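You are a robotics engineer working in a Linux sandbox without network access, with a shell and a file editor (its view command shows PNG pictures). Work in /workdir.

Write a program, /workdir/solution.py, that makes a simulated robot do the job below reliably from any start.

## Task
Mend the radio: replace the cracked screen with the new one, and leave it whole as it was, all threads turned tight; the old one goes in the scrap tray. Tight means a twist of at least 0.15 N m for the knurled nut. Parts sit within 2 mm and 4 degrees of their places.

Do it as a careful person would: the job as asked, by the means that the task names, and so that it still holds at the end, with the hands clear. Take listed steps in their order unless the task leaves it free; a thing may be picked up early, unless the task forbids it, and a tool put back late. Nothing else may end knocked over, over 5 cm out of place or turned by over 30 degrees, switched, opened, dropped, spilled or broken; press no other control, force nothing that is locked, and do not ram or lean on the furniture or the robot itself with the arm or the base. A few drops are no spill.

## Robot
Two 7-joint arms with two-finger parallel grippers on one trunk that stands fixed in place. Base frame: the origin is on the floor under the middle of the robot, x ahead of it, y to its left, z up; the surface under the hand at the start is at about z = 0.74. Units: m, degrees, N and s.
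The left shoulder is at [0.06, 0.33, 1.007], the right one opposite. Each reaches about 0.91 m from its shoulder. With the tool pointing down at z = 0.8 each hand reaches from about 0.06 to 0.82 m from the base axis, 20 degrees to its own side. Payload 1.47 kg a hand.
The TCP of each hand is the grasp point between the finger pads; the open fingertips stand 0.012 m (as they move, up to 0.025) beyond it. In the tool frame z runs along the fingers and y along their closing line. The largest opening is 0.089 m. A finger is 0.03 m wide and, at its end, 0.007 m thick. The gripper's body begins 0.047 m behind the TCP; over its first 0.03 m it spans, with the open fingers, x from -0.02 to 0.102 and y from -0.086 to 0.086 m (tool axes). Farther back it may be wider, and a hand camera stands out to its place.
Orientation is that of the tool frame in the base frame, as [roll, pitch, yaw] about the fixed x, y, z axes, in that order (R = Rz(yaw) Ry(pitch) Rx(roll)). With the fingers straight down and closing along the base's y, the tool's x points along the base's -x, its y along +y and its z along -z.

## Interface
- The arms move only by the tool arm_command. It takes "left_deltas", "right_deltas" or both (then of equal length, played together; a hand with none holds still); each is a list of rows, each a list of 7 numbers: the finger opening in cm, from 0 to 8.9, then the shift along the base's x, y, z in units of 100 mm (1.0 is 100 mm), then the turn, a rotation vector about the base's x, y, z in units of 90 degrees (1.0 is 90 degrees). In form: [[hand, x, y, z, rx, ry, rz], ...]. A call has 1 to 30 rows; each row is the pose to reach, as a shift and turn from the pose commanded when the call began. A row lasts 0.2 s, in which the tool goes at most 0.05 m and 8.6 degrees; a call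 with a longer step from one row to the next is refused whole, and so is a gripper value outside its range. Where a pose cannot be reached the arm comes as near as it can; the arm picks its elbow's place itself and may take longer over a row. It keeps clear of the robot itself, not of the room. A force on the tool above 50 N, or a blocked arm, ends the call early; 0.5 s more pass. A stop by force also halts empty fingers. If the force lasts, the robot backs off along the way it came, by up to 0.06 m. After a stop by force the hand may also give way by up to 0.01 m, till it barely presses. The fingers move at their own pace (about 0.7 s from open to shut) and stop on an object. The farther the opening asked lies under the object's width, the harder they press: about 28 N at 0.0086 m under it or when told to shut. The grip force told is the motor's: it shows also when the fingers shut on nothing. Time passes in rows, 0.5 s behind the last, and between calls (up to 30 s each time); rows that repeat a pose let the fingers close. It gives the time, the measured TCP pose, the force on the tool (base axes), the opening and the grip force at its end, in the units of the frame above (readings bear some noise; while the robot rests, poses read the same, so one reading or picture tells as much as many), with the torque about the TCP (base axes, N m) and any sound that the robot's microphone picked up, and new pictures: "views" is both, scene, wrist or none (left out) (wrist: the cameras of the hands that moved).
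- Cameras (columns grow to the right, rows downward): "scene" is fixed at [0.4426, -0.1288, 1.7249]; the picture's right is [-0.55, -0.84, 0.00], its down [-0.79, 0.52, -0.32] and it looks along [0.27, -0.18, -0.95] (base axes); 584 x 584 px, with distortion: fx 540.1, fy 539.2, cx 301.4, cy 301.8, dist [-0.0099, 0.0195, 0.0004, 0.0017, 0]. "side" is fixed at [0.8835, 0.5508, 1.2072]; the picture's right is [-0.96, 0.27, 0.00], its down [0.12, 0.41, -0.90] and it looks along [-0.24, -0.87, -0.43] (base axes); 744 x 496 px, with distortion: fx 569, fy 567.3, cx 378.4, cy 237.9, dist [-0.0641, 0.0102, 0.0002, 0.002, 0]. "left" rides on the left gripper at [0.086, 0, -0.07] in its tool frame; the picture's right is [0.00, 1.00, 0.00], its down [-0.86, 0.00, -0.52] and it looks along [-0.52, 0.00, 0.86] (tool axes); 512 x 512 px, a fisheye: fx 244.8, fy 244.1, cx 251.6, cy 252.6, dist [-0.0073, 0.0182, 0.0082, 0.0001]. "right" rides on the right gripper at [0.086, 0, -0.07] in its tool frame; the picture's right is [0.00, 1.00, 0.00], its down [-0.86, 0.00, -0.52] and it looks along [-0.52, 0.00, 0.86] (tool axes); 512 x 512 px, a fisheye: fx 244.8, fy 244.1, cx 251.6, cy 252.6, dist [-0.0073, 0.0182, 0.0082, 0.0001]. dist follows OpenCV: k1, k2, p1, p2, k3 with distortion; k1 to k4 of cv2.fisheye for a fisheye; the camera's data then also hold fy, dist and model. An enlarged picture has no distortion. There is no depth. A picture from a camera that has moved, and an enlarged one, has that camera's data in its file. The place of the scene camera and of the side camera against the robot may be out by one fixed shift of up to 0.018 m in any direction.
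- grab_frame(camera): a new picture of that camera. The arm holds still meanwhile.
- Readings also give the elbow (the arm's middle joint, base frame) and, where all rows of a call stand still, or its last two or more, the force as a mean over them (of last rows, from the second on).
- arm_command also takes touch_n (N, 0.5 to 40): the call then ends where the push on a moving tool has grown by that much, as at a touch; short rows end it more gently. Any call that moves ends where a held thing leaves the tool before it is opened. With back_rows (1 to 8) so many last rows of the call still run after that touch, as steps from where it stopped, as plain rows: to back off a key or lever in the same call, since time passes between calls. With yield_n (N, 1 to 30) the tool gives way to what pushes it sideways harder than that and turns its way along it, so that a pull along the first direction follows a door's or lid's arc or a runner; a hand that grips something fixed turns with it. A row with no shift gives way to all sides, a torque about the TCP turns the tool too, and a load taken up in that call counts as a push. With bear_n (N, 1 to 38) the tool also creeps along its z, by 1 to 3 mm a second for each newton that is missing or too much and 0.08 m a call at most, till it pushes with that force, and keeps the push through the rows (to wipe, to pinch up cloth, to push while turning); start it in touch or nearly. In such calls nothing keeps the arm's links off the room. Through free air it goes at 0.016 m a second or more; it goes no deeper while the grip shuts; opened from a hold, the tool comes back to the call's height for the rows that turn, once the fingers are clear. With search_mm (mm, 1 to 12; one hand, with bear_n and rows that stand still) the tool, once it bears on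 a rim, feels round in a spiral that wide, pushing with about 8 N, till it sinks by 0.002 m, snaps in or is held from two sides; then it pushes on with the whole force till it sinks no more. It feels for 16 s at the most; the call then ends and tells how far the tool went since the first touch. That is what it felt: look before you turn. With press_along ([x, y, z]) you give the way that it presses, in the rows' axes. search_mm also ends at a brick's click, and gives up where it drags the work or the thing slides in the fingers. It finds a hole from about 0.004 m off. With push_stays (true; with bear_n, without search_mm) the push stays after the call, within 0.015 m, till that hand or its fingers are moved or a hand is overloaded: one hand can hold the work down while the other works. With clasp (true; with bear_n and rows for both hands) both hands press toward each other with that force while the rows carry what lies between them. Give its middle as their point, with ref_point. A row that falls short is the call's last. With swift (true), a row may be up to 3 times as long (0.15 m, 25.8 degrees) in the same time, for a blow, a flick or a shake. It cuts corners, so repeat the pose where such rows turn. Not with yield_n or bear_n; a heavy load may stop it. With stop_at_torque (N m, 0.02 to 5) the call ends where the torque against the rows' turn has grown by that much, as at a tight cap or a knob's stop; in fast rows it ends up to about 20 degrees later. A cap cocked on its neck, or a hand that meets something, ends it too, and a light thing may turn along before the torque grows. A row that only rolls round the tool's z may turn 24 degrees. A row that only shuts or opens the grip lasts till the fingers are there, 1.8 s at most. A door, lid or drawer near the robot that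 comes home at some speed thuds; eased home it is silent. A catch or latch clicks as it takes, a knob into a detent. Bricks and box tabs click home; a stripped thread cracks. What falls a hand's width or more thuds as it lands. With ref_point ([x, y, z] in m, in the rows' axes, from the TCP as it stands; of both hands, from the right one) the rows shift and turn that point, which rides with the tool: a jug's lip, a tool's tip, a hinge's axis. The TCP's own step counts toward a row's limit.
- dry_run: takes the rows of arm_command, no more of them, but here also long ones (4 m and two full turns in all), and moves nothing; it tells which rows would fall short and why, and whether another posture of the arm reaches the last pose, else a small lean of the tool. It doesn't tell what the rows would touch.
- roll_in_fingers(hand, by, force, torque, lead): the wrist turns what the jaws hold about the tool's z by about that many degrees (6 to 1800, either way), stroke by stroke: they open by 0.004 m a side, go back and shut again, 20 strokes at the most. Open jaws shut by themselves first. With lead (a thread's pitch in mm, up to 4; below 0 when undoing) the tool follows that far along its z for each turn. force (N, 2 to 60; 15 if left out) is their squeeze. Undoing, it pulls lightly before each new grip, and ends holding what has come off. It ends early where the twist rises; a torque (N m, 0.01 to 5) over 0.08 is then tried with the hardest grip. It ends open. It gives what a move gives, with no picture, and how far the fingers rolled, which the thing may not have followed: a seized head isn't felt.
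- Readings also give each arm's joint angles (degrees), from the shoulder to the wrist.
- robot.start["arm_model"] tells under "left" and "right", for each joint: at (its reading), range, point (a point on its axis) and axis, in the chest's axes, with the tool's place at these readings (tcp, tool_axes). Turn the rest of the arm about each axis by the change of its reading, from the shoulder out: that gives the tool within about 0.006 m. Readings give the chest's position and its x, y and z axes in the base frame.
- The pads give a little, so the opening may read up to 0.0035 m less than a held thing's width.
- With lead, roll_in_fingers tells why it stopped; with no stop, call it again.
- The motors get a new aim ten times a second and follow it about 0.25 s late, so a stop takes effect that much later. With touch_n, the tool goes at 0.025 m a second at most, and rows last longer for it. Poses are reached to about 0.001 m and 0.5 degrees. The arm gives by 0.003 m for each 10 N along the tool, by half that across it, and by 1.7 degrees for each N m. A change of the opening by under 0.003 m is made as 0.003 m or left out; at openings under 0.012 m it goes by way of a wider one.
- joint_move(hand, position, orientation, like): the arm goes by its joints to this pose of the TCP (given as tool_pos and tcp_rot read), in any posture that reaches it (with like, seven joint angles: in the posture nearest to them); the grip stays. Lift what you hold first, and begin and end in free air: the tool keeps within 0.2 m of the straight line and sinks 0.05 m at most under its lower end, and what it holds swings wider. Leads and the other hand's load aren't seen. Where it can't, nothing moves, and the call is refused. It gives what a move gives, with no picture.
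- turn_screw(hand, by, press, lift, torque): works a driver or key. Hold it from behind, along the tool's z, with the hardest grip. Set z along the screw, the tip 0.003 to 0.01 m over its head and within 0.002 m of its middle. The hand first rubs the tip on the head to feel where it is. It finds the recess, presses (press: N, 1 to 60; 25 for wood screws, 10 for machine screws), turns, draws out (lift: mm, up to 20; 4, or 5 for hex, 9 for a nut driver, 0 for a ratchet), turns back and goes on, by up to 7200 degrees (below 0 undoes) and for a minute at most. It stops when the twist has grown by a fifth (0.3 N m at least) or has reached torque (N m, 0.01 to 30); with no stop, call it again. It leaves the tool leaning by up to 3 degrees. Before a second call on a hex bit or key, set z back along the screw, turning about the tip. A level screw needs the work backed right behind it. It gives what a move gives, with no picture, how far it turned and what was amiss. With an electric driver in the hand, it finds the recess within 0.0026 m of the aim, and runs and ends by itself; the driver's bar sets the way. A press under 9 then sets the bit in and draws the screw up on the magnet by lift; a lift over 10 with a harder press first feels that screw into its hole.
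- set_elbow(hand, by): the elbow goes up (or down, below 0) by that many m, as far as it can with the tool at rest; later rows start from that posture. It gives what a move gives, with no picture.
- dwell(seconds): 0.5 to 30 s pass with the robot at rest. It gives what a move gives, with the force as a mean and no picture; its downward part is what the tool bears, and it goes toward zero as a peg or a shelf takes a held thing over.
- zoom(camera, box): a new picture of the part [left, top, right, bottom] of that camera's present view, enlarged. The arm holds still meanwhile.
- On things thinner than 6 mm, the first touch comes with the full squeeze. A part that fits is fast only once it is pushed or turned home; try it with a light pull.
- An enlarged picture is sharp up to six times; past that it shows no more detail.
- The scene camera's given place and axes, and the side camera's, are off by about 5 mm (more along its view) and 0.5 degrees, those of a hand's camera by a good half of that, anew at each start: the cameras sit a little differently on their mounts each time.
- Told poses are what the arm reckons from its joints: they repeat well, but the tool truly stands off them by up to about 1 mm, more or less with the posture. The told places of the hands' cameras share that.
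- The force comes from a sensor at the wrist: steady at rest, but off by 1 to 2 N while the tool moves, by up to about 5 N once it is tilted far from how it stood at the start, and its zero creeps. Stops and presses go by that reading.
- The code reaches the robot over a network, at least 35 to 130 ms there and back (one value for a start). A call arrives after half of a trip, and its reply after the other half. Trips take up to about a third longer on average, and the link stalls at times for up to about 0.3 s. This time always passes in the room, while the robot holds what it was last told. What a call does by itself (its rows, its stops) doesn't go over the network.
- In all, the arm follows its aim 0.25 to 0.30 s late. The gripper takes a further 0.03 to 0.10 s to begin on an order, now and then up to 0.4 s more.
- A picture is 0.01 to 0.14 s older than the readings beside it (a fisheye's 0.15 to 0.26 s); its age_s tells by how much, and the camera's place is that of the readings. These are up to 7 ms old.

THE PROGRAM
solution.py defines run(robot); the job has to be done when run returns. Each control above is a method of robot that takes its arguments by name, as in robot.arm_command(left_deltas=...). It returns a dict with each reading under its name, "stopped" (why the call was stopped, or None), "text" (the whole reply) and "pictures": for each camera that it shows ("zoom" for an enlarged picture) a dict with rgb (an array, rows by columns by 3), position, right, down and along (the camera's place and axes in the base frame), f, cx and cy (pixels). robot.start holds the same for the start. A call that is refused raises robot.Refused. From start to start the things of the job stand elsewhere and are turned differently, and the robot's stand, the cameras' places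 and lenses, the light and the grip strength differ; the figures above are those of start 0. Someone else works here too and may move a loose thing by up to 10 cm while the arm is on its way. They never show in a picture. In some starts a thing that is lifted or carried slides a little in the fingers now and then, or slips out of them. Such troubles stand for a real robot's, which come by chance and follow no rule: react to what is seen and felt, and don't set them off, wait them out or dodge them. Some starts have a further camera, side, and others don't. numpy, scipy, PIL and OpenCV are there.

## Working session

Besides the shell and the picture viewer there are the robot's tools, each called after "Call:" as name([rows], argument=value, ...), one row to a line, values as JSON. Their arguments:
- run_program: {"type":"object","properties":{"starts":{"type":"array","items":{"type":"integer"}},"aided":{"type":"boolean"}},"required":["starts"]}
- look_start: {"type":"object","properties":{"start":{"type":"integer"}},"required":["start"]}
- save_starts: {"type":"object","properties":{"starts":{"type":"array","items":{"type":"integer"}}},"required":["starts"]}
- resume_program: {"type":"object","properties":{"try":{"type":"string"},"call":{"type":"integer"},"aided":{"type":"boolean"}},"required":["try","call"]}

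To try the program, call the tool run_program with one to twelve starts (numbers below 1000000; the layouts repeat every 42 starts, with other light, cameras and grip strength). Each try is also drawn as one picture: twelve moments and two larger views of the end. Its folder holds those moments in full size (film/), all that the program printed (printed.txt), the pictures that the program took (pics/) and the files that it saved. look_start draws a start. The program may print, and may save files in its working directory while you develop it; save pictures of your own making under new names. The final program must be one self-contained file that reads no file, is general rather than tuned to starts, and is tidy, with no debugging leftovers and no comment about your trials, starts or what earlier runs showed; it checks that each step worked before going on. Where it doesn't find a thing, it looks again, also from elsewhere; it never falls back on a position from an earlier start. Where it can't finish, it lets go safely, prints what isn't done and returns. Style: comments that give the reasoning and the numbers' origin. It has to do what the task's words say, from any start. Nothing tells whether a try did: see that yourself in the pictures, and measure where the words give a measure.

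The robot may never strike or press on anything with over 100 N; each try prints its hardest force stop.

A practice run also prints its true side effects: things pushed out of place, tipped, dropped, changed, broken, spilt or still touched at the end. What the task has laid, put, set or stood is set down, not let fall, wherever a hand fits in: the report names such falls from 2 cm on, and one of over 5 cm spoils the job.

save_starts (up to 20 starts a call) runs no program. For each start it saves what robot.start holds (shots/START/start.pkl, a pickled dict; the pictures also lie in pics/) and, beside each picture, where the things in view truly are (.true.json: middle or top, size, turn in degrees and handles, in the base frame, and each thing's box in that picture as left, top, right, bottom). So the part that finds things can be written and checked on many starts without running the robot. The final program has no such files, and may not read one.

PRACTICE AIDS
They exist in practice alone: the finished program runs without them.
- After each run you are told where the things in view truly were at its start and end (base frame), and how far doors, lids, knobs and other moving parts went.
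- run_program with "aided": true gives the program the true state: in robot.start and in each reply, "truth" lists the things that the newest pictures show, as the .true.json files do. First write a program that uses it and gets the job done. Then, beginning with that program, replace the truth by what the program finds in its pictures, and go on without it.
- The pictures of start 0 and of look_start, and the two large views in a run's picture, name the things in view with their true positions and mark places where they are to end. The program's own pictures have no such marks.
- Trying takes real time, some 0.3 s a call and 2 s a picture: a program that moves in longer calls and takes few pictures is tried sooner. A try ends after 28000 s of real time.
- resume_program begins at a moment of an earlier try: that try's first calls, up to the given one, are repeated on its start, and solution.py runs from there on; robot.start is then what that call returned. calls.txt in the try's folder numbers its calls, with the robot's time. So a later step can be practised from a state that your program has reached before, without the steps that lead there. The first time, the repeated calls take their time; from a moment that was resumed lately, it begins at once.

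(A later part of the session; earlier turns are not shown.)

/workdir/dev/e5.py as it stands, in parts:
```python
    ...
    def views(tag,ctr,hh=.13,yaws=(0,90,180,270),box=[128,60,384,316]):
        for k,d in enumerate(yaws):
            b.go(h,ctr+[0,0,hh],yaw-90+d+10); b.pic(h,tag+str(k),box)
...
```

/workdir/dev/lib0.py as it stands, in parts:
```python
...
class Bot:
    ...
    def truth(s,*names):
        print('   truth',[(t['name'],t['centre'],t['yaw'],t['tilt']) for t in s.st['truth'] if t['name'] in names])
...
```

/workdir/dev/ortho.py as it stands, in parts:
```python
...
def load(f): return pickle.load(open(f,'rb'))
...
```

```bash
mkdir -p /workdir/src; cd /workdir; cat > src/a_vision.py <<'EOF'
import cv2
import numpy as np
from scipy.optimize import least_squares
from scipy.spatial.transform import Rotation

MM = 0.001
TABLE = 0.74
UP = np.array([0.0, 0.0, 1.0])


# ---------------------------------------------------------------- poses (4 x 4 matrices)

def pose(x=0.0, y=0.0, z=0.0, yaw=0.0, pitch=0.0, roll=0.0):
    T = np.eye(4)
    T[:3, :3] = Rotation.from_euler('xyz', [roll, pitch, yaw], degrees=True).as_matrix()
    T[:3, 3] = x, y, z
    return T


def nudge(v):
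    """The pose of a shift (m) and a rotation vector (rad)."""
    T = np.eye(4)
    T[:3, :3] = Rotation.from_rotvec(v[3:]).as_matrix()
    T[:3, 3] = v[:3]
    return T


def apply(T, points):
    return np.asarray(points) @ T[:3, :3].T + T[:3, 3]


def shifted(T, shift):
    T = T.copy()
    T[:3, 3] += shift
    return T


def yaw_of(T):
    return np.degrees(np.arctan2(T[1, 0], T[0, 0]))


def wrap(degrees):
    return (degrees + 180) % 360 - 180


def rotvec(A, B):
    """The turn (degrees, base axes) from pose A to pose B."""
    return Rotation.from_matrix(B[:3, :3] @ A[:3, :3].T).as_rotvec(degrees=True)


def apart(A, B):
    return np.linalg.norm(A[:3, 3] - B[:3, 3]), np.linalg.norm(rotvec(A, B))


inv = np.linalg.inv


# ---------------------------------------------------------------- what the parts look like

COLOURS = {'mat': (0, 0, 0), 'pale': (0.33, -0.04, 0.1), 'dark': (0.36, 0.03, -1.1), 'blue': (-0.1, 0.7, -0.5),
           'brass': (0.58, -0.75, -0.1), 'red': (1.5, 0, -1.05), 'board': (-0.3, -0.5, -0.4)}

WHITE, BLACK = np.array([1.0, 0, 0]), np.array([0, -0.5, -0.5])
BLUE, BRASS, RED = np.array([0, -1.0, 1]), np.array([1.0, 0, -1]), np.array([1.0, -1, 0])


class Loop:
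    """A level rounded rectangle (all in mm) across which a mix of R, G and B falls from the inside outward."""

    def __init__(self, size, radius, z, mix, at=(0, 0), wall=0, hole=False):
        half = np.array(size) / 2 - radius
        points, normals = [], []
        for quarter, signs in enumerate([(1, 1), (-1, 1), (-1, -1), (1, -1)]):
            centre = at + half * signs
            steps = int(radius * np.pi / 2 / 1.5)
            for angle in (quarter + (np.arange(steps) + 0.5) / max(steps, 1)) * np.pi / 2:
                normals.append(np.array([np.cos(angle), np.sin(angle)]))
                points.append(centre + radius * normals[-1])
            normal = np.round([np.cos((quarter + 1) * np.pi / 2), np.sin((quarter + 1) * np.pi / 2)])
            along, length = np.array([-normal[1], normal[0]]), 2 * half[quarter % 2]
            for s in np.linspace(1, length - 1, int(length / 1.5)):
                normals.append(normal)
                points.append(centre + radius * normal + s * along)
        self.points = np.c_[points, np.full(len(points), z)] * MM
        self.normals = np.c_[normals, np.zeros(len(points))]
        self.mix, self.wall, self.hole = -mix if hole else mix, wall * MM, hole


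def ring(diameter, z, mix, **more):
    return Loop((diameter, diameter), diameter / 2, z, mix, **more)


class Shape:
    def __init__(self, size, colour, period, area, loops):
        self.size, self.colour, self.period = np.array(size) * MM, colour, period
        self.area, self.loops = loops[:area], loops
        self.top = loops[0].points[0, 2]
        self.radius = np.hypot(*self.size[:2]) / 2


PLATE = Shape((170, 150, 34), 'pale', 360, 4, [
    Loop((170, 150), 12, 16, WHITE, wall=16),
    Loop((45, 45), 0, 16, WHITE, at=(-46, 14.5), wall=4, hole=True),
    Loop((45, 45), 0, 16, WHITE, at=(46, 14.5), wall=4, hole=True),
    Loop((61, 41), 0, 16, WHITE, at=(0, -46), wall=4, hole=True)])
BODY = Shape((170, 150, 66), 'dark', 360, 1, [
    Loop((170, 150), 12, 26, BLACK, wall=26),
    ring(38, 42, WHITE, at=(-46, 14.5)), ring(34, 42, WHITE, at=(-46, 14.5), hole=True),
    ring(38, 42, WHITE, at=(46, 14.5)), ring(34, 42, WHITE, at=(46, 14.5), hole=True)])
FRAME = Shape((65, 45, 17.5), 'blue', 180, 2, [
    Loop((65, 45), 2, 12, BLUE, wall=12),
    Loop((46, 26), 0, 17.5, BLUE, wall=3, hole=True)])
SCREEN = Shape((52, 32, 19), 'pale', 180, 1, [Loop((46, 26), 0, 19, WHITE)])
NUT = Shape((24.5, 24.5, 14), 'brass', 0, 1, [ring(24.5, 13, BRASS, wall=9)])
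TRAY = Shape((130, 100, 25), 'red', 180, 1, [Loop((130, 100), 8, 25, RED, wall=25)])


# ---------------------------------------------------------------- pictures

class View:
    """A picture with its camera. Boxes in `blockers` (pose, low corner, high corner) hide what lies behind them."""

    def __init__(self, picture, mount=np.zeros(6), mat=None, blockers=()):
        self.picture, self.mat, self.blockers = picture, mat, blockers
        self.rgb = cv2.GaussianBlur(picture['rgb'].astype(np.float32), (0, 0), 0.7)
        self.told = np.eye(4)
        self.told[:3] = np.array([picture[key] for key in ('right', 'down', 'along', 'position')]).T
        self.camera = self.told @ nudge(mount)

    def project(self, points, camera=None):
        camera, picture = self.camera if camera is None else camera, self.picture
        x, y, z = np.moveaxis((points - camera[:3, 3]) @ camera[:3, :3], -1, 0)
        k = picture.get('dist')
        if picture.get('model') == 'fisheye':
            r = np.maximum(np.hypot(x, y), 1e-9)
            t = np.arctan2(r, z)
            scale = t * np.polyval([k[3], k[2], k[1], k[0], 1], t * t) / r
            a, b = x * scale, y * scale
        else:
            a, b = x / np.maximum(z, 1e-6), y / np.maximum(z, 1e-6)
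            if k is not None:
                r2 = np.minimum(a * a + b * b, 2)
                scale = np.polyval([k[4], k[1], k[0], 1], r2)
                a, b = (a * scale + 2 * k[2] * a * b + k[3] * (r2 + 2 * a * a),
                        b * scale + 2 * k[3] * a * b + k[2] * (r2 + 2 * b * b))
        return np.stack([picture['cx'] + picture['f'] * a, picture['cy'] + picture.get('fy', picture['f']) * b], -1)

    def shows(self, points):
        """Which points lie in the picture and behind no blocker."""
        pixels = self.project(points)
        seen = ((pixels > 2) & (pixels < np.array(self.rgb.shape[1::-1]) - 3)).all(-1)
        for T, low, high in self.blockers:
            eye = apply(inv(T), self.camera[:3, 3])
            ray = apply(inv(T), points) - eye + 1e-12
            a, b = (low - eye) / ray, (high - eye) / ray
            enter, leave = np.minimum(a, b).max(-1), np.maximum(a, b).min(-1)
            seen &= ~((enter < leave) & (leave > 0) & (enter < 1))
        return seen

    def sample(self, pixels):
        pixels = pixels.astype(np.float32)
        return cv2.remap(self.rgb, pixels[..., 0], pixels[..., 1], cv2.INTER_LINEAR)

    def tones(self, points):
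        """log(R / G), log(B / G) and log(G) at these points."""
        logs = np.log(self.sample(self.project(points)) + 4)
        return np.stack([logs[..., 0] - logs[..., 1], logs[..., 2] - logs[..., 1], logs[..., 1]], -1)

    def colours(self, points):
        """The name of the colour at each of a grid of points; '' where it is not seen."""
        tones = (self.tones(points) - self.mat)[..., None, :]
        nearest = (((tones - list(COLOURS.values())) * [1, 1, 0.3]) ** 2).sum(-1).argmin(-1)
        return np.where(self.shows(points), np.array(list(COLOURS))[nearest], '')


def grid(centre, half, z, step):
    xs, ys = (c + np.arange(-round(h / step), round(h / step) + 1) * step for c, h in zip(centre, half))
    return np.stack(np.meshgrid(xs, ys, [z], indexing='ij'), -1)[:, :, 0]


def mat_tone(view):
    points = grid((0.55, -0.05), (0.25, 0.45), TABLE, 0.005)
    tones = view.tones(points)[view.shows(points)]
    teal = tones[(tones[:, 0] < -0.2) & (abs(tones[:, 1]) < 0.25)]
    return np.median(teal if len(teal) > 100 else tones, axis=0)


def candidates(view, shape, z, centre, half, count=3):
    """Rough poses (score, pose), best first: where the shape's colour fills its outline and not the band round it."""
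    step = 2 * MM if shape.radius > 0.05 or max(half) > 0.2 else MM
    points = grid(centre, np.array(half) + shape.radius, z + shape.top, step)
    colours = view.colours(points)
    found = ((colours == shape.colour) + 0.4 * (colours == '')).astype(np.float32)
    n, band = int((shape.radius + 8 * MM) / step), np.ones((2 * round(4 * MM / step) + 1,) * 2, np.uint8)
    yaws = np.arange(0, shape.period or 1, 3 if shape.radius > 0.05 else 6)
    best, best_yaw = np.full(found.shape, -1.0), np.zeros(found.shape)
    for yaw in yaws:
        inside, holes = np.zeros((2, 2 * n + 1, 2 * n + 1), np.uint8)
        for loop in shape.area:
            corners = np.round((apply(pose(yaw=yaw), loop.points)[:, 1::-1] / step + n) * 16).astype(np.int32)
            cv2.fillPoly(holes if loop.hole else inside, [corners], 1, shift=4)
        rim = cv2.dilate(inside, band) - inside + holes
        inside -= holes
        score = cv2.filter2D(found, -1, inside / inside.sum() - rim / rim.sum(), borderType=cv2.BORDER_CONSTANT)
        best_yaw[score > best] = yaw
        best = np.maximum(best, score)
    result = []
    for _ in range(count):
        i, j = np.unravel_index(best.argmax(), best.shape)
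        result.append((best[i, j], pose(*points[i, j, :2], z, best_yaw[i, j])))
        best[np.linalg.norm(points - points[i, j], axis=-1) < shape.radius] = -1
    return result


def match_edges(view, shape, T, span):
    """Looks across each visible edge point, `span` metres either way, for the strongest step of its colour.

    Returns the points in the part's axes, their normals and found places in the picture, and each step's contrast."""
    eye = apply(inv(T), view.camera[:3, 3])
    points, normals, mixes = [], [], []
    for loop in shape.loops:
        # Where a wall faces the camera, the outline against the background is the wall's foot.
        facing = ((eye - loop.points) * loop.normals).sum(1) * (-1 if loop.hole else 1) > 0
        outline = loop.points - np.outer(facing * loop.wall, UP)
        keep = view.shows(apply(T, outline)) & ~(facing & loop.hole & (loop.wall > 0))
        points.append(outline[keep])
        normals.append(loop.normals[keep])
        mixes.append(np.tile(loop.mix, (keep.sum(), 1)))
    points, normals, mixes = map(np.concatenate, (points, normals, mixes))
    if len(points) < 12:
        return np.zeros((0, 3)), np.zeros((0, 2)), np.zeros((0, 2)), np.zeros(0), np.zeros(0)
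    pixels = view.project(apply(T, points))
    outward = view.project(apply(T, points + normals * MM)) - pixels
    along = view.project(apply(T, points + np.cross(UP, normals) * MM)) - pixels
    across = along[:, ::-1] * [1, -1] / np.linalg.norm(along, axis=1, keepdims=True)
    scale = (across * outward).sum(1)
    across, scale = across * np.sign(scale)[:, None], abs(scale) / MM
    reach = max(2.0, span * np.median(scale))
    steps = np.arange(-np.ceil(reach) - 2, np.ceil(reach) + 2.1, 0.5)
    lines = pixels[:, None] + across[:, None] * steps[:, None]
    rgb = sum(view.sample(lines + along[:, None] * s) for s in (-0.4, 0, 0.4)) / 3
    profile = (rgb * mixes[:, None]).sum(-1)
    fall = (profile[:, :-4] - profile[:, 4:]) / (rgb.mean((1, 2))[:, None] + 10)
    steps, rows = steps[2:-2], np.arange(len(points))
    peak = (fall * np.exp(-0.5 * (steps / reach) ** 2))[:, 1:-1].argmax(1) + 1
    before, top, after = (fall[rows, peak + d] for d in (-1, 0, 1))
    offset = steps[peak] + 0.5 * np.clip(0.5 * (after - before) / np.maximum(2 * top - before - after, 1e-6), -1, 1)
    return points, across, pixels + across * offset[:, None], top, offset / scale


CONTRAST = 0.08
LYING = (0.02, 0.02, 0, 0, 0, 10)


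def fit(views, shape, T, loose=LYING, spans=(4, 2, 1, 0.6)):
    """Moves the shape onto the edges in the views. Returns its pose and the share of its edges that were found."""
    loose = np.array(loose, float) * [1, 1, 1, *[np.pi / 180] * 3]
    loose[5] *= shape.period > 0
    free, x = np.flatnonzero(loose), np.zeros(np.count_nonzero(loose))

    def moved(x):
        v = np.zeros(6)
        v[free] = x * loose[free]
        return T @ nudge(v)

    for span in spans:
        matches = [(view, match_edges(view, shape, moved(x), span * MM)) for view in views]

        def misfit(x):
            return np.concatenate([x] + [((view.project(apply(moved(x), points)) - found) * across).sum(1)[contrast > CONTRAST]
                                         for view, (points, across, found, contrast, _) in matches])
        x = least_squares(misfit, x, loss='cauchy', f_scale=max(0.5, span / 2)).x
    matches = [match_edges(view, shape, moved(x), MM) for view in views]
    good = np.concatenate([(contrast > CONTRAST) & (abs(offset) < 0.6 * MM) for *_, contrast, offset in matches])
    return moved(x), good.mean() if len(good) else 0.0


def calibrate(views, shape, T):
    """The camera's true seat on the hand (in its own axes) and the shape's pose, from views at several rolls."""
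    loose = np.array([0.004] * 3 + [0.008] * 3 + [0.02, 0.02, 0.2])
    x = np.zeros(9)

    def unpack(x):
        v = x * loose
        return v[:6], T @ nudge([v[6], v[7], 0, 0, 0, v[8]])

    # Until the seat is known the views disagree by millimetres, so each gets its edges from a fit of its own.
    matches = []
    for view in views:
        own = fit([view], shape, T, spans=(8, 6, 4))[0]
        own = fit([view], shape, own, (0.005, 0.005, 0.005, 1, 1, 1), spans=(3, 2, 1, 0.6))[0]
        matches.append((view, match_edges(view, shape, own, 0.6 * MM)))

    def misfit(x):
        mount, moved = unpack(x)
        return np.concatenate([x] + [
            ((view.project(apply(moved, points), view.told @ nudge(mount)) - found) * across).sum(1)[contrast > CONTRAST]
            for view, (points, across, found, contrast, _) in matches])
    x = least_squares(misfit, least_squares(misfit, x).x, loss='cauchy', f_scale=0.5).x
    return (*unpack(x), np.median(abs(misfit(x))))
EOF
cat > dev/t1.py <<'EOF'
import sys,pickle,time; sys.path[:0]=['/workdir','/workdir/src']
from a_vision import *; from tab import truth
np.set_printoptions(precision=3,suppress=True,linewidth=200)
for i in range(0,46):
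    s=pickle.load(open(f'shots/{i}/start.pkl','rb')); T=truth(i); line='%2d '%i
    for cam in ('scene','right'):
        v=View(s['pictures'][cam]); v.mat=mat_tone(v); t0=time.time()
        for sh,z,name in((PLATE,.766,'face plate'),(SCREEN,.74,'new screen'),(TRAY,.74,'scrap')):
            c=candidates(v,sh,z,(.6,-.1),(.35,.5)); t=T[name]; p=np.array(t.get('centre',t.get('top')))[:2]
            e=[np.linalg.norm(P[:2,3]-p) for _,P in c]; k=int(np.argmin(e))
            line+=' | %s %d %3.0fmm %3.0f° %.2f/%.2f'%(name[:4],k,e[k]*1000,(yaw_of(c[k][1])-t['yaw']+sh.period/2)%sh.period-sh.period/2,c[k][0],c[1 if k==0 else 0][0])
    print(line,'%.1fs'%(time.time()-t0))
EOF
python dev/t1.py
```

```text
 0  | face 0   5mm   0° 0.64/0.34 | new  0   6mm   1° 0.91/0.53 | scra 0   8mm   0° 0.92/0.25 | face 0   1mm   0° 0.51/0.28 | new  0   0mm   1° 0.68/0.63 | scra 0   9mm   0° 0.66/0.21 2.9s
 1  | face 0   4mm   0° 0.58/0.30 | new  0   7mm   0° 0.91/0.57 | scra 0   5mm  -2° 0.77/0.21 | face 0   3mm   0° 0.49/0.31 | new  0   4mm   0° 0.78/0.60 | scra 0  26mm -77° 0.67/0.20 2.8s
 2  | face 0  12mm   0° 0.56/0.34 | new  0   9mm  -3° 0.82/0.53 | scra 0   8mm   0° 0.91/0.20 | face 0   0mm   0° 0.52/0.32 | new  0   1mm  -3° 0.73/0.67 | scra 0   5mm   0° 0.80/0.20 2.8s
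 3  | face 0  13mm  -1° 0.59/0.28 | new  0  16mm  -1° 0.93/0.62 | scra 0  16mm   2° 0.87/0.23 | face 0   5mm  -1° 0.48/0.34 | new  0   8mm  -1° 0.91/0.58 | scra 0  17mm   2° 0.72/0.24 2.9s
 4  | face 0   6mm  -1° 0.68/0.28 | new  0   6mm   1° 0.92/0.55 | scra 0   7mm   1° 0.92/0.22 | face 0   3mm  -1° 0.46/0.32 | new  0   7mm   1° 0.80/0.71 | scra 0  57mm -62° 0.46/0.20 3.0s
 5  | face 0  10mm   0° 0.53/0.34 | new  0   9mm  -1° 0.87/0.59 | scra 0   9mm   0° 0.82/0.25 | face 0   4mm   0° 0.48/0.32 | new  0   8mm  -1° 0.75/0.70 | scra 0   6mm   0° 0.71/0.21 3.0s
 6  | face 0  16mm   0° 0.63/0.30 | new  0  14mm  -1° 0.94/0.60 | scra 0  16mm   0° 0.93/0.23 | face 0   3mm   0° 0.47/0.28 | new  0   1mm  -7° 0.78/0.75 | scra 0  10mm   0° 0.70/0.20 3.0s
 7  | face 0   4mm   0° 0.53/0.34 | new  0 252mm -77° 0.61/0.56 | scra 0   4mm  -1° 0.85/0.21 | face 0   8mm   0° 0.52/0.33 | new  0   6mm   1° 0.82/0.72 | scra 0  18mm  -1° 0.67/0.20 2.7s
 8  | face 0  21mm  -0° 0.54/0.39 | new  0  17mm   3° 0.88/0.59 | scra 0  21mm   0° 0.93/0.28 | face 0   3mm  -0° 0.47/0.31 | new  0   1mm  -3° 0.80/0.68 | scra 0   6mm   0° 0.83/0.20 2.4s
 9  | face 0  12mm  -1° 0.56/0.28 | new  0   7mm  -2° 0.94/0.64 | scra 0   6mm  -2° 0.90/0.26 | face 0   7mm  -1° 0.43/0.32 | new  0   3mm  -2° 0.77/0.72 | scra 0   7mm  -2° 0.80/0.20 2.1s
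10  | face 0  13mm  -1° 0.53/0.28 | new  0   8mm  -1° 0.95/0.66 | scra 0   7mm   1° 0.84/0.25 | face 0   6mm  -1° 0.42/0.31 | new  0   4mm  -7° 0.72/0.70 | scra 0   8mm  -5° 0.64/0.23 2.9s
11  | face 0   8mm  -0° 0.57/0.27 | new  0   7mm   0° 0.90/0.57 | scra 0   4mm   0° 0.82/0.20 | face 0  10mm  -3° 0.45/0.31 | new  1 193mm  78° 0.59/0.66 | scra 0  26mm   0° 0.67/0.20 2.9s
12  | face 0   3mm   1° 0.58/0.31 | new  0   4mm   3° 0.86/0.65 | scra 0   4mm  -1° 0.91/0.20 | face 0   2mm   1° 0.52/0.30 | new  0   4mm   3° 0.85/0.70 | scra 0  16mm  -1° 0.78/0.20 2.9s
13  | face 0   7mm   1° 0.63/0.34 | new  0 314mm -16° 0.59/0.57 | scra 0   6mm   1° 0.93/0.20 | face 0   6mm  -2° 0.40/0.38 | new  0 314mm -16° 0.75/0.58 | scra 0  11mm   1° 0.82/0.20 2.9s
14  | face 0   5mm  -0° 0.64/0.27 | new  0   6mm   1° 0.92/0.58 | scra 0   8mm   1° 0.95/0.22 | face 0   3mm  -0° 0.47/0.33 | new  0 267mm -41° 0.66/0.66 | scra 0   8mm  -2° 0.80/0.20 2.9s
15  | face 0   6mm  -1° 0.61/0.38 | new  0   7mm  -2° 0.91/0.55 | scra 0   4mm   1° 0.82/0.26 | face 0  31mm -178° 0.40/0.32 | new  1   1mm -14° 0.68/0.75 | scra 0  10mm   1° 0.71/0.34 2.4s
16  | face 0  16mm  -1° 0.54/0.31 | new  0  14mm   1° 0.94/0.68 | scra 0  13mm   0° 0.71/0.30 | face 0   1mm  -1° 0.34/0.33 | new  0   4mm   1° 0.90/0.74 | scra 0   6mm   0° 0.70/0.20 2.3s
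17  | face 0  14mm  -0° 0.57/0.38 | new  0  17mm  -3° 0.78/0.56 | scra 0  18mm  -1° 0.87/0.17 | face 0   4mm  -0° 0.48/0.31 | new  0   6mm  -3° 0.73/0.68 | scra 0  16mm   2° 0.73/0.21 2.4s
18  | face 0  23mm   0° 0.58/0.27 | new  0  21mm   4° 0.90/0.77 | scra 0  21mm   0° 0.84/0.20 | face 0   8mm   0° 0.56/0.34 | new  0   5mm   4° 0.82/0.61 | scra 0  50mm -69° 0.51/0.20 2.5s
19  | face 0   2mm  -1° 0.59/0.35 | new  0   4mm   3° 0.93/0.61 | scra 0   4mm   1° 0.94/0.24 | face 0   4mm   2° 0.42/0.31 | new  0   1mm   3° 0.79/0.75 | scra 0   9mm   1° 0.75/0.21 2.6s
20  | face 0   9mm   0° 0.61/0.33 | new  0   9mm   3° 0.89/0.59 | scra 0  10mm   2° 0.87/0.26 | face 0   8mm   0° 0.33/0.32 | new  1   1mm  -9° 0.57/0.68 | scra 0   0mm  -1° 0.67/0.20 2.6s
21  | face 0   3mm   0° 0.70/0.38 | new  0   7mm  -4° 0.93/0.55 | scra 0   6mm  -1° 0.75/0.25 | face 0   2mm   0° 0.57/0.33 | new  0 190mm  68° 0.66/0.59 | scra 0   7mm   2° 0.68/0.20 3.1s
22  | face 0  21mm  -1° 0.49/0.26 | new  0  17mm   0° 0.85/0.61 | scra 0  13mm   1° 0.91/0.25 | face 0   9mm  -1° 0.44/0.31 | new  1 188mm   0° 0.54/0.63 | scra 0  19mm   4° 0.77/0.20 3.3s
23  | face 0  15mm  -1° 0.57/0.33 | new  0  11mm   0° 0.88/0.56 | scra 0  10mm   0° 0.95/0.20 | face 0   3mm  -1° 0.48/0.31 | new  0   4mm  -6° 0.81/0.62 | scra 0  11mm   0° 0.68/0.20 3.1s
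24  | face 0   8mm   0° 0.59/0.35 | new  0   8mm   1° 0.83/0.60 | scra 0   7mm  -1° 0.71/0.24 | face 0   5mm   0° 0.48/0.34 | new  1  10mm   7° 0.67/0.68 | scra 0   3mm  -1° 0.74/0.23 3.1s
25  | face 0   8mm   1° 0.55/0.33 | new  0  10mm  -2° 0.72/0.62 | scra 0   7mm   0° 0.86/0.21 | face 0   5mm   1° 0.56/0.32 | new  2   8mm   4° 0.55/0.71 | scra 0   2mm   0° 0.79/0.26 3.1s
26  | face 0  11mm   1° 0.59/0.29 | new  0   9mm  -2° 0.93/0.61 | scra 0   8mm   0° 0.94/0.25 | face 0   5mm  -2° 0.41/0.32 | new  0   6mm  -2° 0.68/0.55 | scra 0  21mm   0° 0.56/0.20 3.2s
27  | face 0   5mm   0° 0.65/0.37 | new  0   4mm   0° 0.94/0.58 | scra 0   6mm   0° 0.93/0.20 | face 0   4mm   0° 0.43/0.34 | new  0   2mm   0° 0.90/0.77 | scra 0   8mm   0° 0.74/0.20 3.1s
28  | face 0   4mm   1° 0.60/0.28 | new  0   5mm   2° 0.86/0.59 | scra 0   5mm  -1° 0.90/0.26 | face 0   5mm   1° 0.52/0.31 | new  1 164mm -16° 0.63/0.64 | scra 0  69mm -22° 0.21/0.20 3.1s
29  | face 0  16mm   0° 0.62/0.33 | new  0  13mm   0° 0.83/0.56 | scra 0  14mm   1° 0.91/0.25 | face 0  10mm   0° 0.47/0.30 | new  0   7mm   0° 0.81/0.58 | scra 0  18mm  -2° 0.79/0.21 3.2s
30  | face 0  11mm   0° 0.67/0.29 | new  0  11mm   3° 0.93/0.57 | scra 0  13mm   1° 0.88/0.23 | face 0   4mm   0° 0.50/0.33 | new  0   1mm  -3° 0.86/0.59 | scra 0   4mm   1° 0.81/0.20 3.1s
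31  | face 0  11mm  -1° 0.59/0.32 | new  0  11mm   1° 0.90/0.63 | scra 0  11mm   0° 0.95/0.23 | face 0   6mm   2° 0.41/0.30 | new  1   8mm   1° 0.75/0.77 | scra 0  12mm   0° 0.70/0.25 3.1s
32  | face 0  14mm  -0° 0.58/0.38 | new  0  12mm  -6° 0.75/0.62 | scra 0  14mm   1° 0.86/0.26 | face 0   6mm  -0° 0.50/0.33 | new  1 164mm -42° 0.58/0.66 | scra 0  11mm  -2° 0.73/0.21 3.2s
33  | face 0   7mm   1° 0.53/0.33 | new  0   2mm   3° 0.93/0.66 | scra 0   5mm   1° 0.77/0.27 | face 0   6mm   1° 0.38/0.32 | new  0   5mm   3° 0.86/0.72 | scra 0  11mm  -2° 0.68/0.22 3.2s
34  | face 0  19mm   0° 0.55/0.34 | new  0 250mm  10° 0.60/0.53 | scra 0  13mm   1° 0.78/0.24 | face 0   2mm   0° 0.46/0.34 | new  0   5mm  -2° 0.75/0.73 | scra 0  17mm   1° 0.61/0.20 3.0s
35  | face 0   7mm  -0° 0.59/0.36 | new  0   4mm  -1° 0.86/0.53 | scra 0   3mm  -1° 0.67/0.20 | face 0   1mm  -0° 0.49/0.32 | new  0   3mm   5° 0.70/0.62 | scra 0   6mm  -1° 0.75/0.23 3.2s
36  | face 0  11mm   0° 0.56/0.32 | new  0  12mm   0° 0.89/0.59 | scra 0   8mm  -1° 0.72/0.20 | face 0  11mm   0° 0.54/0.30 | new  1  15mm   6° 0.73/0.73 | scra 0  25mm   2° 0.71/0.25 3.1s
37  | face 0   4mm  -1° 0.55/0.48 | new  0   4mm   5° 0.81/0.60 | scra 0   4mm  -2° 0.74/0.22 | face 0   2mm  -1° 0.53/0.31 | new  0   2mm   5° 0.76/0.64 | scra 2 609mm -50° 0.17/0.20 3.1s
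38  | face 0   9mm   1° 0.59/0.28 | new  0   8mm  -1° 0.74/0.57 | scra 0   4mm   0° 0.95/0.25 | face 0   5mm  -2° 0.40/0.35 | new  1   4mm  -1° 0.69/0.72 | scra 0   7mm   0° 0.70/0.20 3.2s
39  | face 0   6mm  -1° 0.56/0.31 | new  0   4mm   2° 0.90/0.60 | scra 0   3mm   1° 0.77/0.20 | face 0   3mm  -1° 0.49/0.33 | new  0   2mm   2° 0.74/0.68 | scra 0  26mm  16° 0.46/0.20 3.2s
40  | face 0   7mm   0° 0.58/0.28 | new  0   8mm  -1° 0.85/0.83 | scra 0   6mm   1° 0.73/0.24 | face 0   6mm   0° 0.46/0.32 | new  1   5mm  -7° 0.62/0.67 | scra 0  27mm  88° 0.63/0.20 3.0s
41  | face 0  19mm   1° 0.60/0.33 | new  0  19mm  -2° 0.95/0.75 | scra 0  39mm -81° 0.51/0.23 | face 0   0mm   1° 0.43/0.32 | new  0   1mm  -2° 0.90/0.68 | scra 0  11mm   0° 0.73/0.20 3.0s
42  | face 0   4mm   0° 0.66/0.36 | new  0   4mm   1° 0.86/0.60 | scra 0   7mm   0° 0.85/0.25 | face 0   5mm   0° 0.54/0.33 | new  0   6mm   1° 0.68/0.63 | scra 0   9mm   0° 0.66/0.20 3.1s
43  | face 0   7mm   0° 0.70/0.29 | new  0  11mm   0° 0.92/0.58 | scra 0   8mm  -2° 0.93/0.25 | face 0   8mm   0° 0.52/0.29 | new  0  10mm   0° 0.86/0.67 | scra 0  21mm  -2° 0.69/0.20 3.0s
44  | face 0   3mm   0° 0.71/0.32 | new  0   3mm  -3° 0.91/0.56 | scra 0   1mm   0° 0.87/0.25 | face 0   3mm   0° 0.55/0.32 | new  0   4mm  -3° 0.85/0.68 | scra 0  14mm   0° 0.75/0.20 3.0s
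45  | face 0  14mm  -1° 0.56/0.30 | new  0  21mm  -1° 0.93/0.71 | scra 0  15mm   2° 0.76/0.20 | face 1   4mm  -1° 0.33/0.35 | new  0   3mm  -1° 0.92/0.62 | scra 0   9mm   2° 0.73/0.30 3.1s
```

```bash
cd /workdir; cat > dev/geo.py <<'EOF'
import sys,pickle,time; sys.path[:0]=['/workdir','/workdir/src']
from a_vision import *
np.set_printoptions(precision=2,suppress=True,linewidth=200)
def blockers(st,h='right'):
    T=np.eye(4); T[:3,:3]=Rotation.from_euler('xyz',st[h+'_tcp_rot'],degrees=True).as_matrix(); T[:3,3]=st[h+'_tool_pos']; w=st[h+'_grip_width']/2
    B=[]
    for s in(1,-1):
        for lo,hi in(((-.017,w-.001,-.03),(.017,w+.014,.026)),((-.02,w-.001,-.07),(.02,w+.04,-.008))):
            a,b=np.array(lo)*[1,s,1],np.array(hi)*[1,s,1]; B.append((T,np.minimum(a,b),np.maximum(a,b)))
    B.append((T,np.array([-.04,-.06,-.15]),np.array([.04,.06,-.047])))
    return T,B
def load(f,mount=np.zeros(6)):
    d=pickle.load(open(f,'rb')); T,B=blockers(d['state'],d['cam']); v=View(d,mount,blockers=B); v.tool=T; return v
def overlay(v,items,k=2,gain=1.7):
    im=cv2.resize((255*np.clip(v.picture['rgb']/255*gain,0,1)**.8).astype(np.uint8)[...,::-1],None,fx=k,fy=k,interpolation=cv2.INTER_CUBIC)
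    for sh,T in items:
        P,ac,fo,c,off=match_edges(v,sh,T,MM)
        for p,cc,o in zip(v.project(apply(T,P)),c,off):
            cv2.circle(im,tuple(np.round(((p+.5)*k-.5)*8).astype(int)),8,(0,255,0) if cc>CONTRAST and abs(o)<.6*MM else (0,0,255),-1,cv2.LINE_AA,3)
    return im
def sides(views,sh,T,span=1.2):
    for li,loop in enumerate(sh.loops):
        one=Shape((1,1,1),'',0,1,[loop]); s='  loop%d '%li
        for v in views:
            P,ac,fo,c,off=match_edges(v,one,T,span*MM)
            if not len(P): s+='| - '; continue
            idx=np.array([np.argmin(np.linalg.norm(loop.points[:,:2]-p[:2],axis=1)) for p in P]); N=loop.normals[idx]; low=P[:,2]<loop.points[0,2]-1e-6
            s+='|'
            for nm,d in(('+x',(1,0)),('-x',(-1,0)),('+y',(0,1)),('-y',(0,-1))):
                m=(N[:,:2]@d>(.9999 if len(set(map(tuple,np.round(loop.normals,3))))<60 and (abs(loop.normals).max(1)>.9999).mean()>.4 else .8))&(c>CONTRAST)
                if m.sum()>4: s+=' %s%s%+.2f'%(nm,'b' if low[m].mean()>.5 else ':',np.median(off[m])*1000)
        print(s)
def show(T): return '(%.2f %.2f %.2f) rpy %s'%(*(T[:3,3]*1000),Rotation.from_matrix(T[:3,:3]).as_euler('xyz',degrees=True))
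if __name__=='__main__':
    D='runs/011_start0/'
    vs=[load(D+'A%d.pkl'%k) for k in range(4)]
    mount,T,med=calibrate(vs,PLATE,pose(.6143,-.3264,.766,-63)); print('mount',mount[:3]*1000,np.degrees(mount[3:]),show(T),med)
    vs=[load(D+'A%d.pkl'%k,mount) for k in range(4)]
    for v in vs: P,q=fit([v],PLATE,T); print(show(P),q)
    sides(vs,PLATE,T); ims=[overlay(vs[0],[(PLATE,T)]),overlay(vs[2],[(PLATE,T)])]
    vs=[load(D+'B%d.pkl'%k,mount) for k in range(3)]; P,q=fit(vs,PLATE,pose(.527,-.572,.74,-63)); print('parked',show(P),q); sides(vs,PLATE,P)
    vs=[load(D+'G%d.pkl'%k,mount) for k in range(4)]; P,q=fit(vs,BODY,shifted(T,[0,0,-.026])); print('body',show(P),q); sides(vs,BODY,shifted(T,[0,0,-.026]),2); ims.append(overlay(vs[2],[(BODY,shifted(T,[0,0,-.026]))]))
    vs=[load(D+'D%d.pkl'%k,mount) for k in range(3)]; P,q=fit(vs,FRAME,pose(.56,-.15,.74,-63)); print('frame',show(P),q); sides(vs,FRAME,P); ims.append(overlay(vs[0],[(FRAME,P)]))
    vs=[load(D+'E%d.pkl'%k,mount) for k in range(3)]; P,q=fit(vs,SCREEN,T@pose(0,-.046,-.005)); print('screen',show(inv(T)@P),q); sides(vs,SCREEN,P)
    cv2.imwrite('v/m.png',np.vstack([np.hstack(ims[:2]),np.hstack(ims[2:])]))
EOF
python dev/geo.py
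```

```text
mount [0.77 0.51 1.31] [-0.27 -0.15  0.05] (615.28 -326.73 766.00) rpy [  0.     0.   -63.22] 0.3541414663127316
(615.86 -326.29 766.00) rpy [  0.     0.   -63.04] 0.9386503067484663
(615.45 -326.90 766.00) rpy [  0.     0.   -63.31] 0.9936842105263158
(614.89 -326.93 766.00) rpy [  0.     0.   -63.17] 0.9923664122137404
(615.22 -326.63 766.00) rpy [  0.     0.   -63.23] 0.975
  loop0 | +x:-0.03 -x:+0.37 +y:+0.87 -yb-0.72| +x:+0.22 -x:-0.34 +y:+0.04 -y:-0.17| +x:+0.02 -x:+0.01 +y:-0.39 -y:+0.30| +x:-0.54 -x:+0.11 +y:+0.01 -y:-0.04
  loop1 | +x:-0.18 -y:+0.03| +x:+0.48| +x:-0.02 +y:-0.98| -x:+0.07 -y:+0.52
  loop2 | -x:+0.07 -y:-0.27| +x:+0.27| -x:-0.01 +y:-0.86| -x:+0.41 -y:+0.59
  loop3 | -y:-0.80| +x:+0.13 +y:+0.04| +y:-0.56| -x:-0.06
parked (527.81 -572.17 740.00) rpy [  0.     0.   -63.38] 0.5974801061007957
  loop0 | +x:+0.59 -x:-0.19 +y:-0.04 -y:+0.61| +x:-0.98 -x:+1.16 +yb+0.41 -y:-1.68| +x:-0.04 -x:+0.27 +y:+0.13 -y:+0.11
  loop1 | -x:-0.24 -y:+0.98| +x:-1.03 +y:+0.77| +x:-0.11
  loop2 | -x:-0.43 -y:+1.04| -x:+1.16 +y:+1.09| +x:-0.02
  loop3 | -x:-0.58 +y:-0.64| +y:+1.23| +x:-0.24 +y:-0.30
body (615.23 -326.35 740.00) rpy [  0.     0.   -63.15] 0.38789326961369974
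  loop0 | +x:+0.19 -x:+0.09 +y:+1.79 -yb+0.53| +x:+0.37 -x:+1.06 +y:+0.88 -y:-0.72| +x:-0.35 -x:+0.53 +y:+0.19 -y:-0.12| +x:+1.87 -x:-1.78 +y:+1.04 -y:+0.12
  loop1 | +x:-0.45 +y:+2.24 -y:-1.72| +x:-2.00 -x:+2.30 +y:-0.35 -y:-0.28| +x:-0.50 -x:+1.14 +y:-0.75 -y:+1.22| +x:+2.46 -x:-1.84 +y:+0.55 -y:-0.08
  loop2 | +x:-0.47 +y:+1.91 -y:-1.63| +x:-2.04 -x:+2.15 +y:-0.44 -y:-0.21| +x:-0.54 -x:+1.01 +y:-0.77 -y:+1.26| +x:+2.50 -x:-1.82 +y:+0.55 -y:-0.08
  loop3 | +x:+0.58 -x:-0.36 +y:+1.96 -y:-1.62| +x:-1.14 -x:+1.65 +y:+0.50 -y:-0.10| +x:+0.47 -x:-0.00 +y:-0.69 -y:+1.11| +x:+3.19 -x:-2.74 +y:-0.04 -y:+0.11
  loop4 | +x:+0.62 -x:-0.28 +y:+1.95 -y:-1.63| +x:-1.17 -x:+1.71 +y:+0.48 -y:-0.08| +x:+0.47 -x:-0.00 +y:-0.63 -y:+1.16| +x:+3.21 -x:-2.80 +y:-0.13 -y:+0.03
frame (561.15 -150.39 740.00) rpy [  0.     0.   -63.55] 0.7418181818181818
  loop0 | +x:+1.63 -xb+0.02 +y:+0.42 -y:-0.07| +x:+0.60 -x:-0.44 +yb+0.02 -y:+1.07| +xb-0.88 -x:+2.29 +y:-0.07 -y:+0.33
  loop1 | -x:+0.30 -y:-0.02| +y:+0.37| +x:-0.58 +y:-0.08
screen (0.24 -46.19 -5.00) rpy [ 0.    0.   -0.15] 0.9858156028368794
  loop0 | +x:-0.06 -x:-0.14 +y:-0.18 -y:+0.02| +x:+0.01 -x:-0.18 +y:+0.03 -y:-0.24| +x:-0.48 -x:+0.07 +y:-0.11 -y:-0.16
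```

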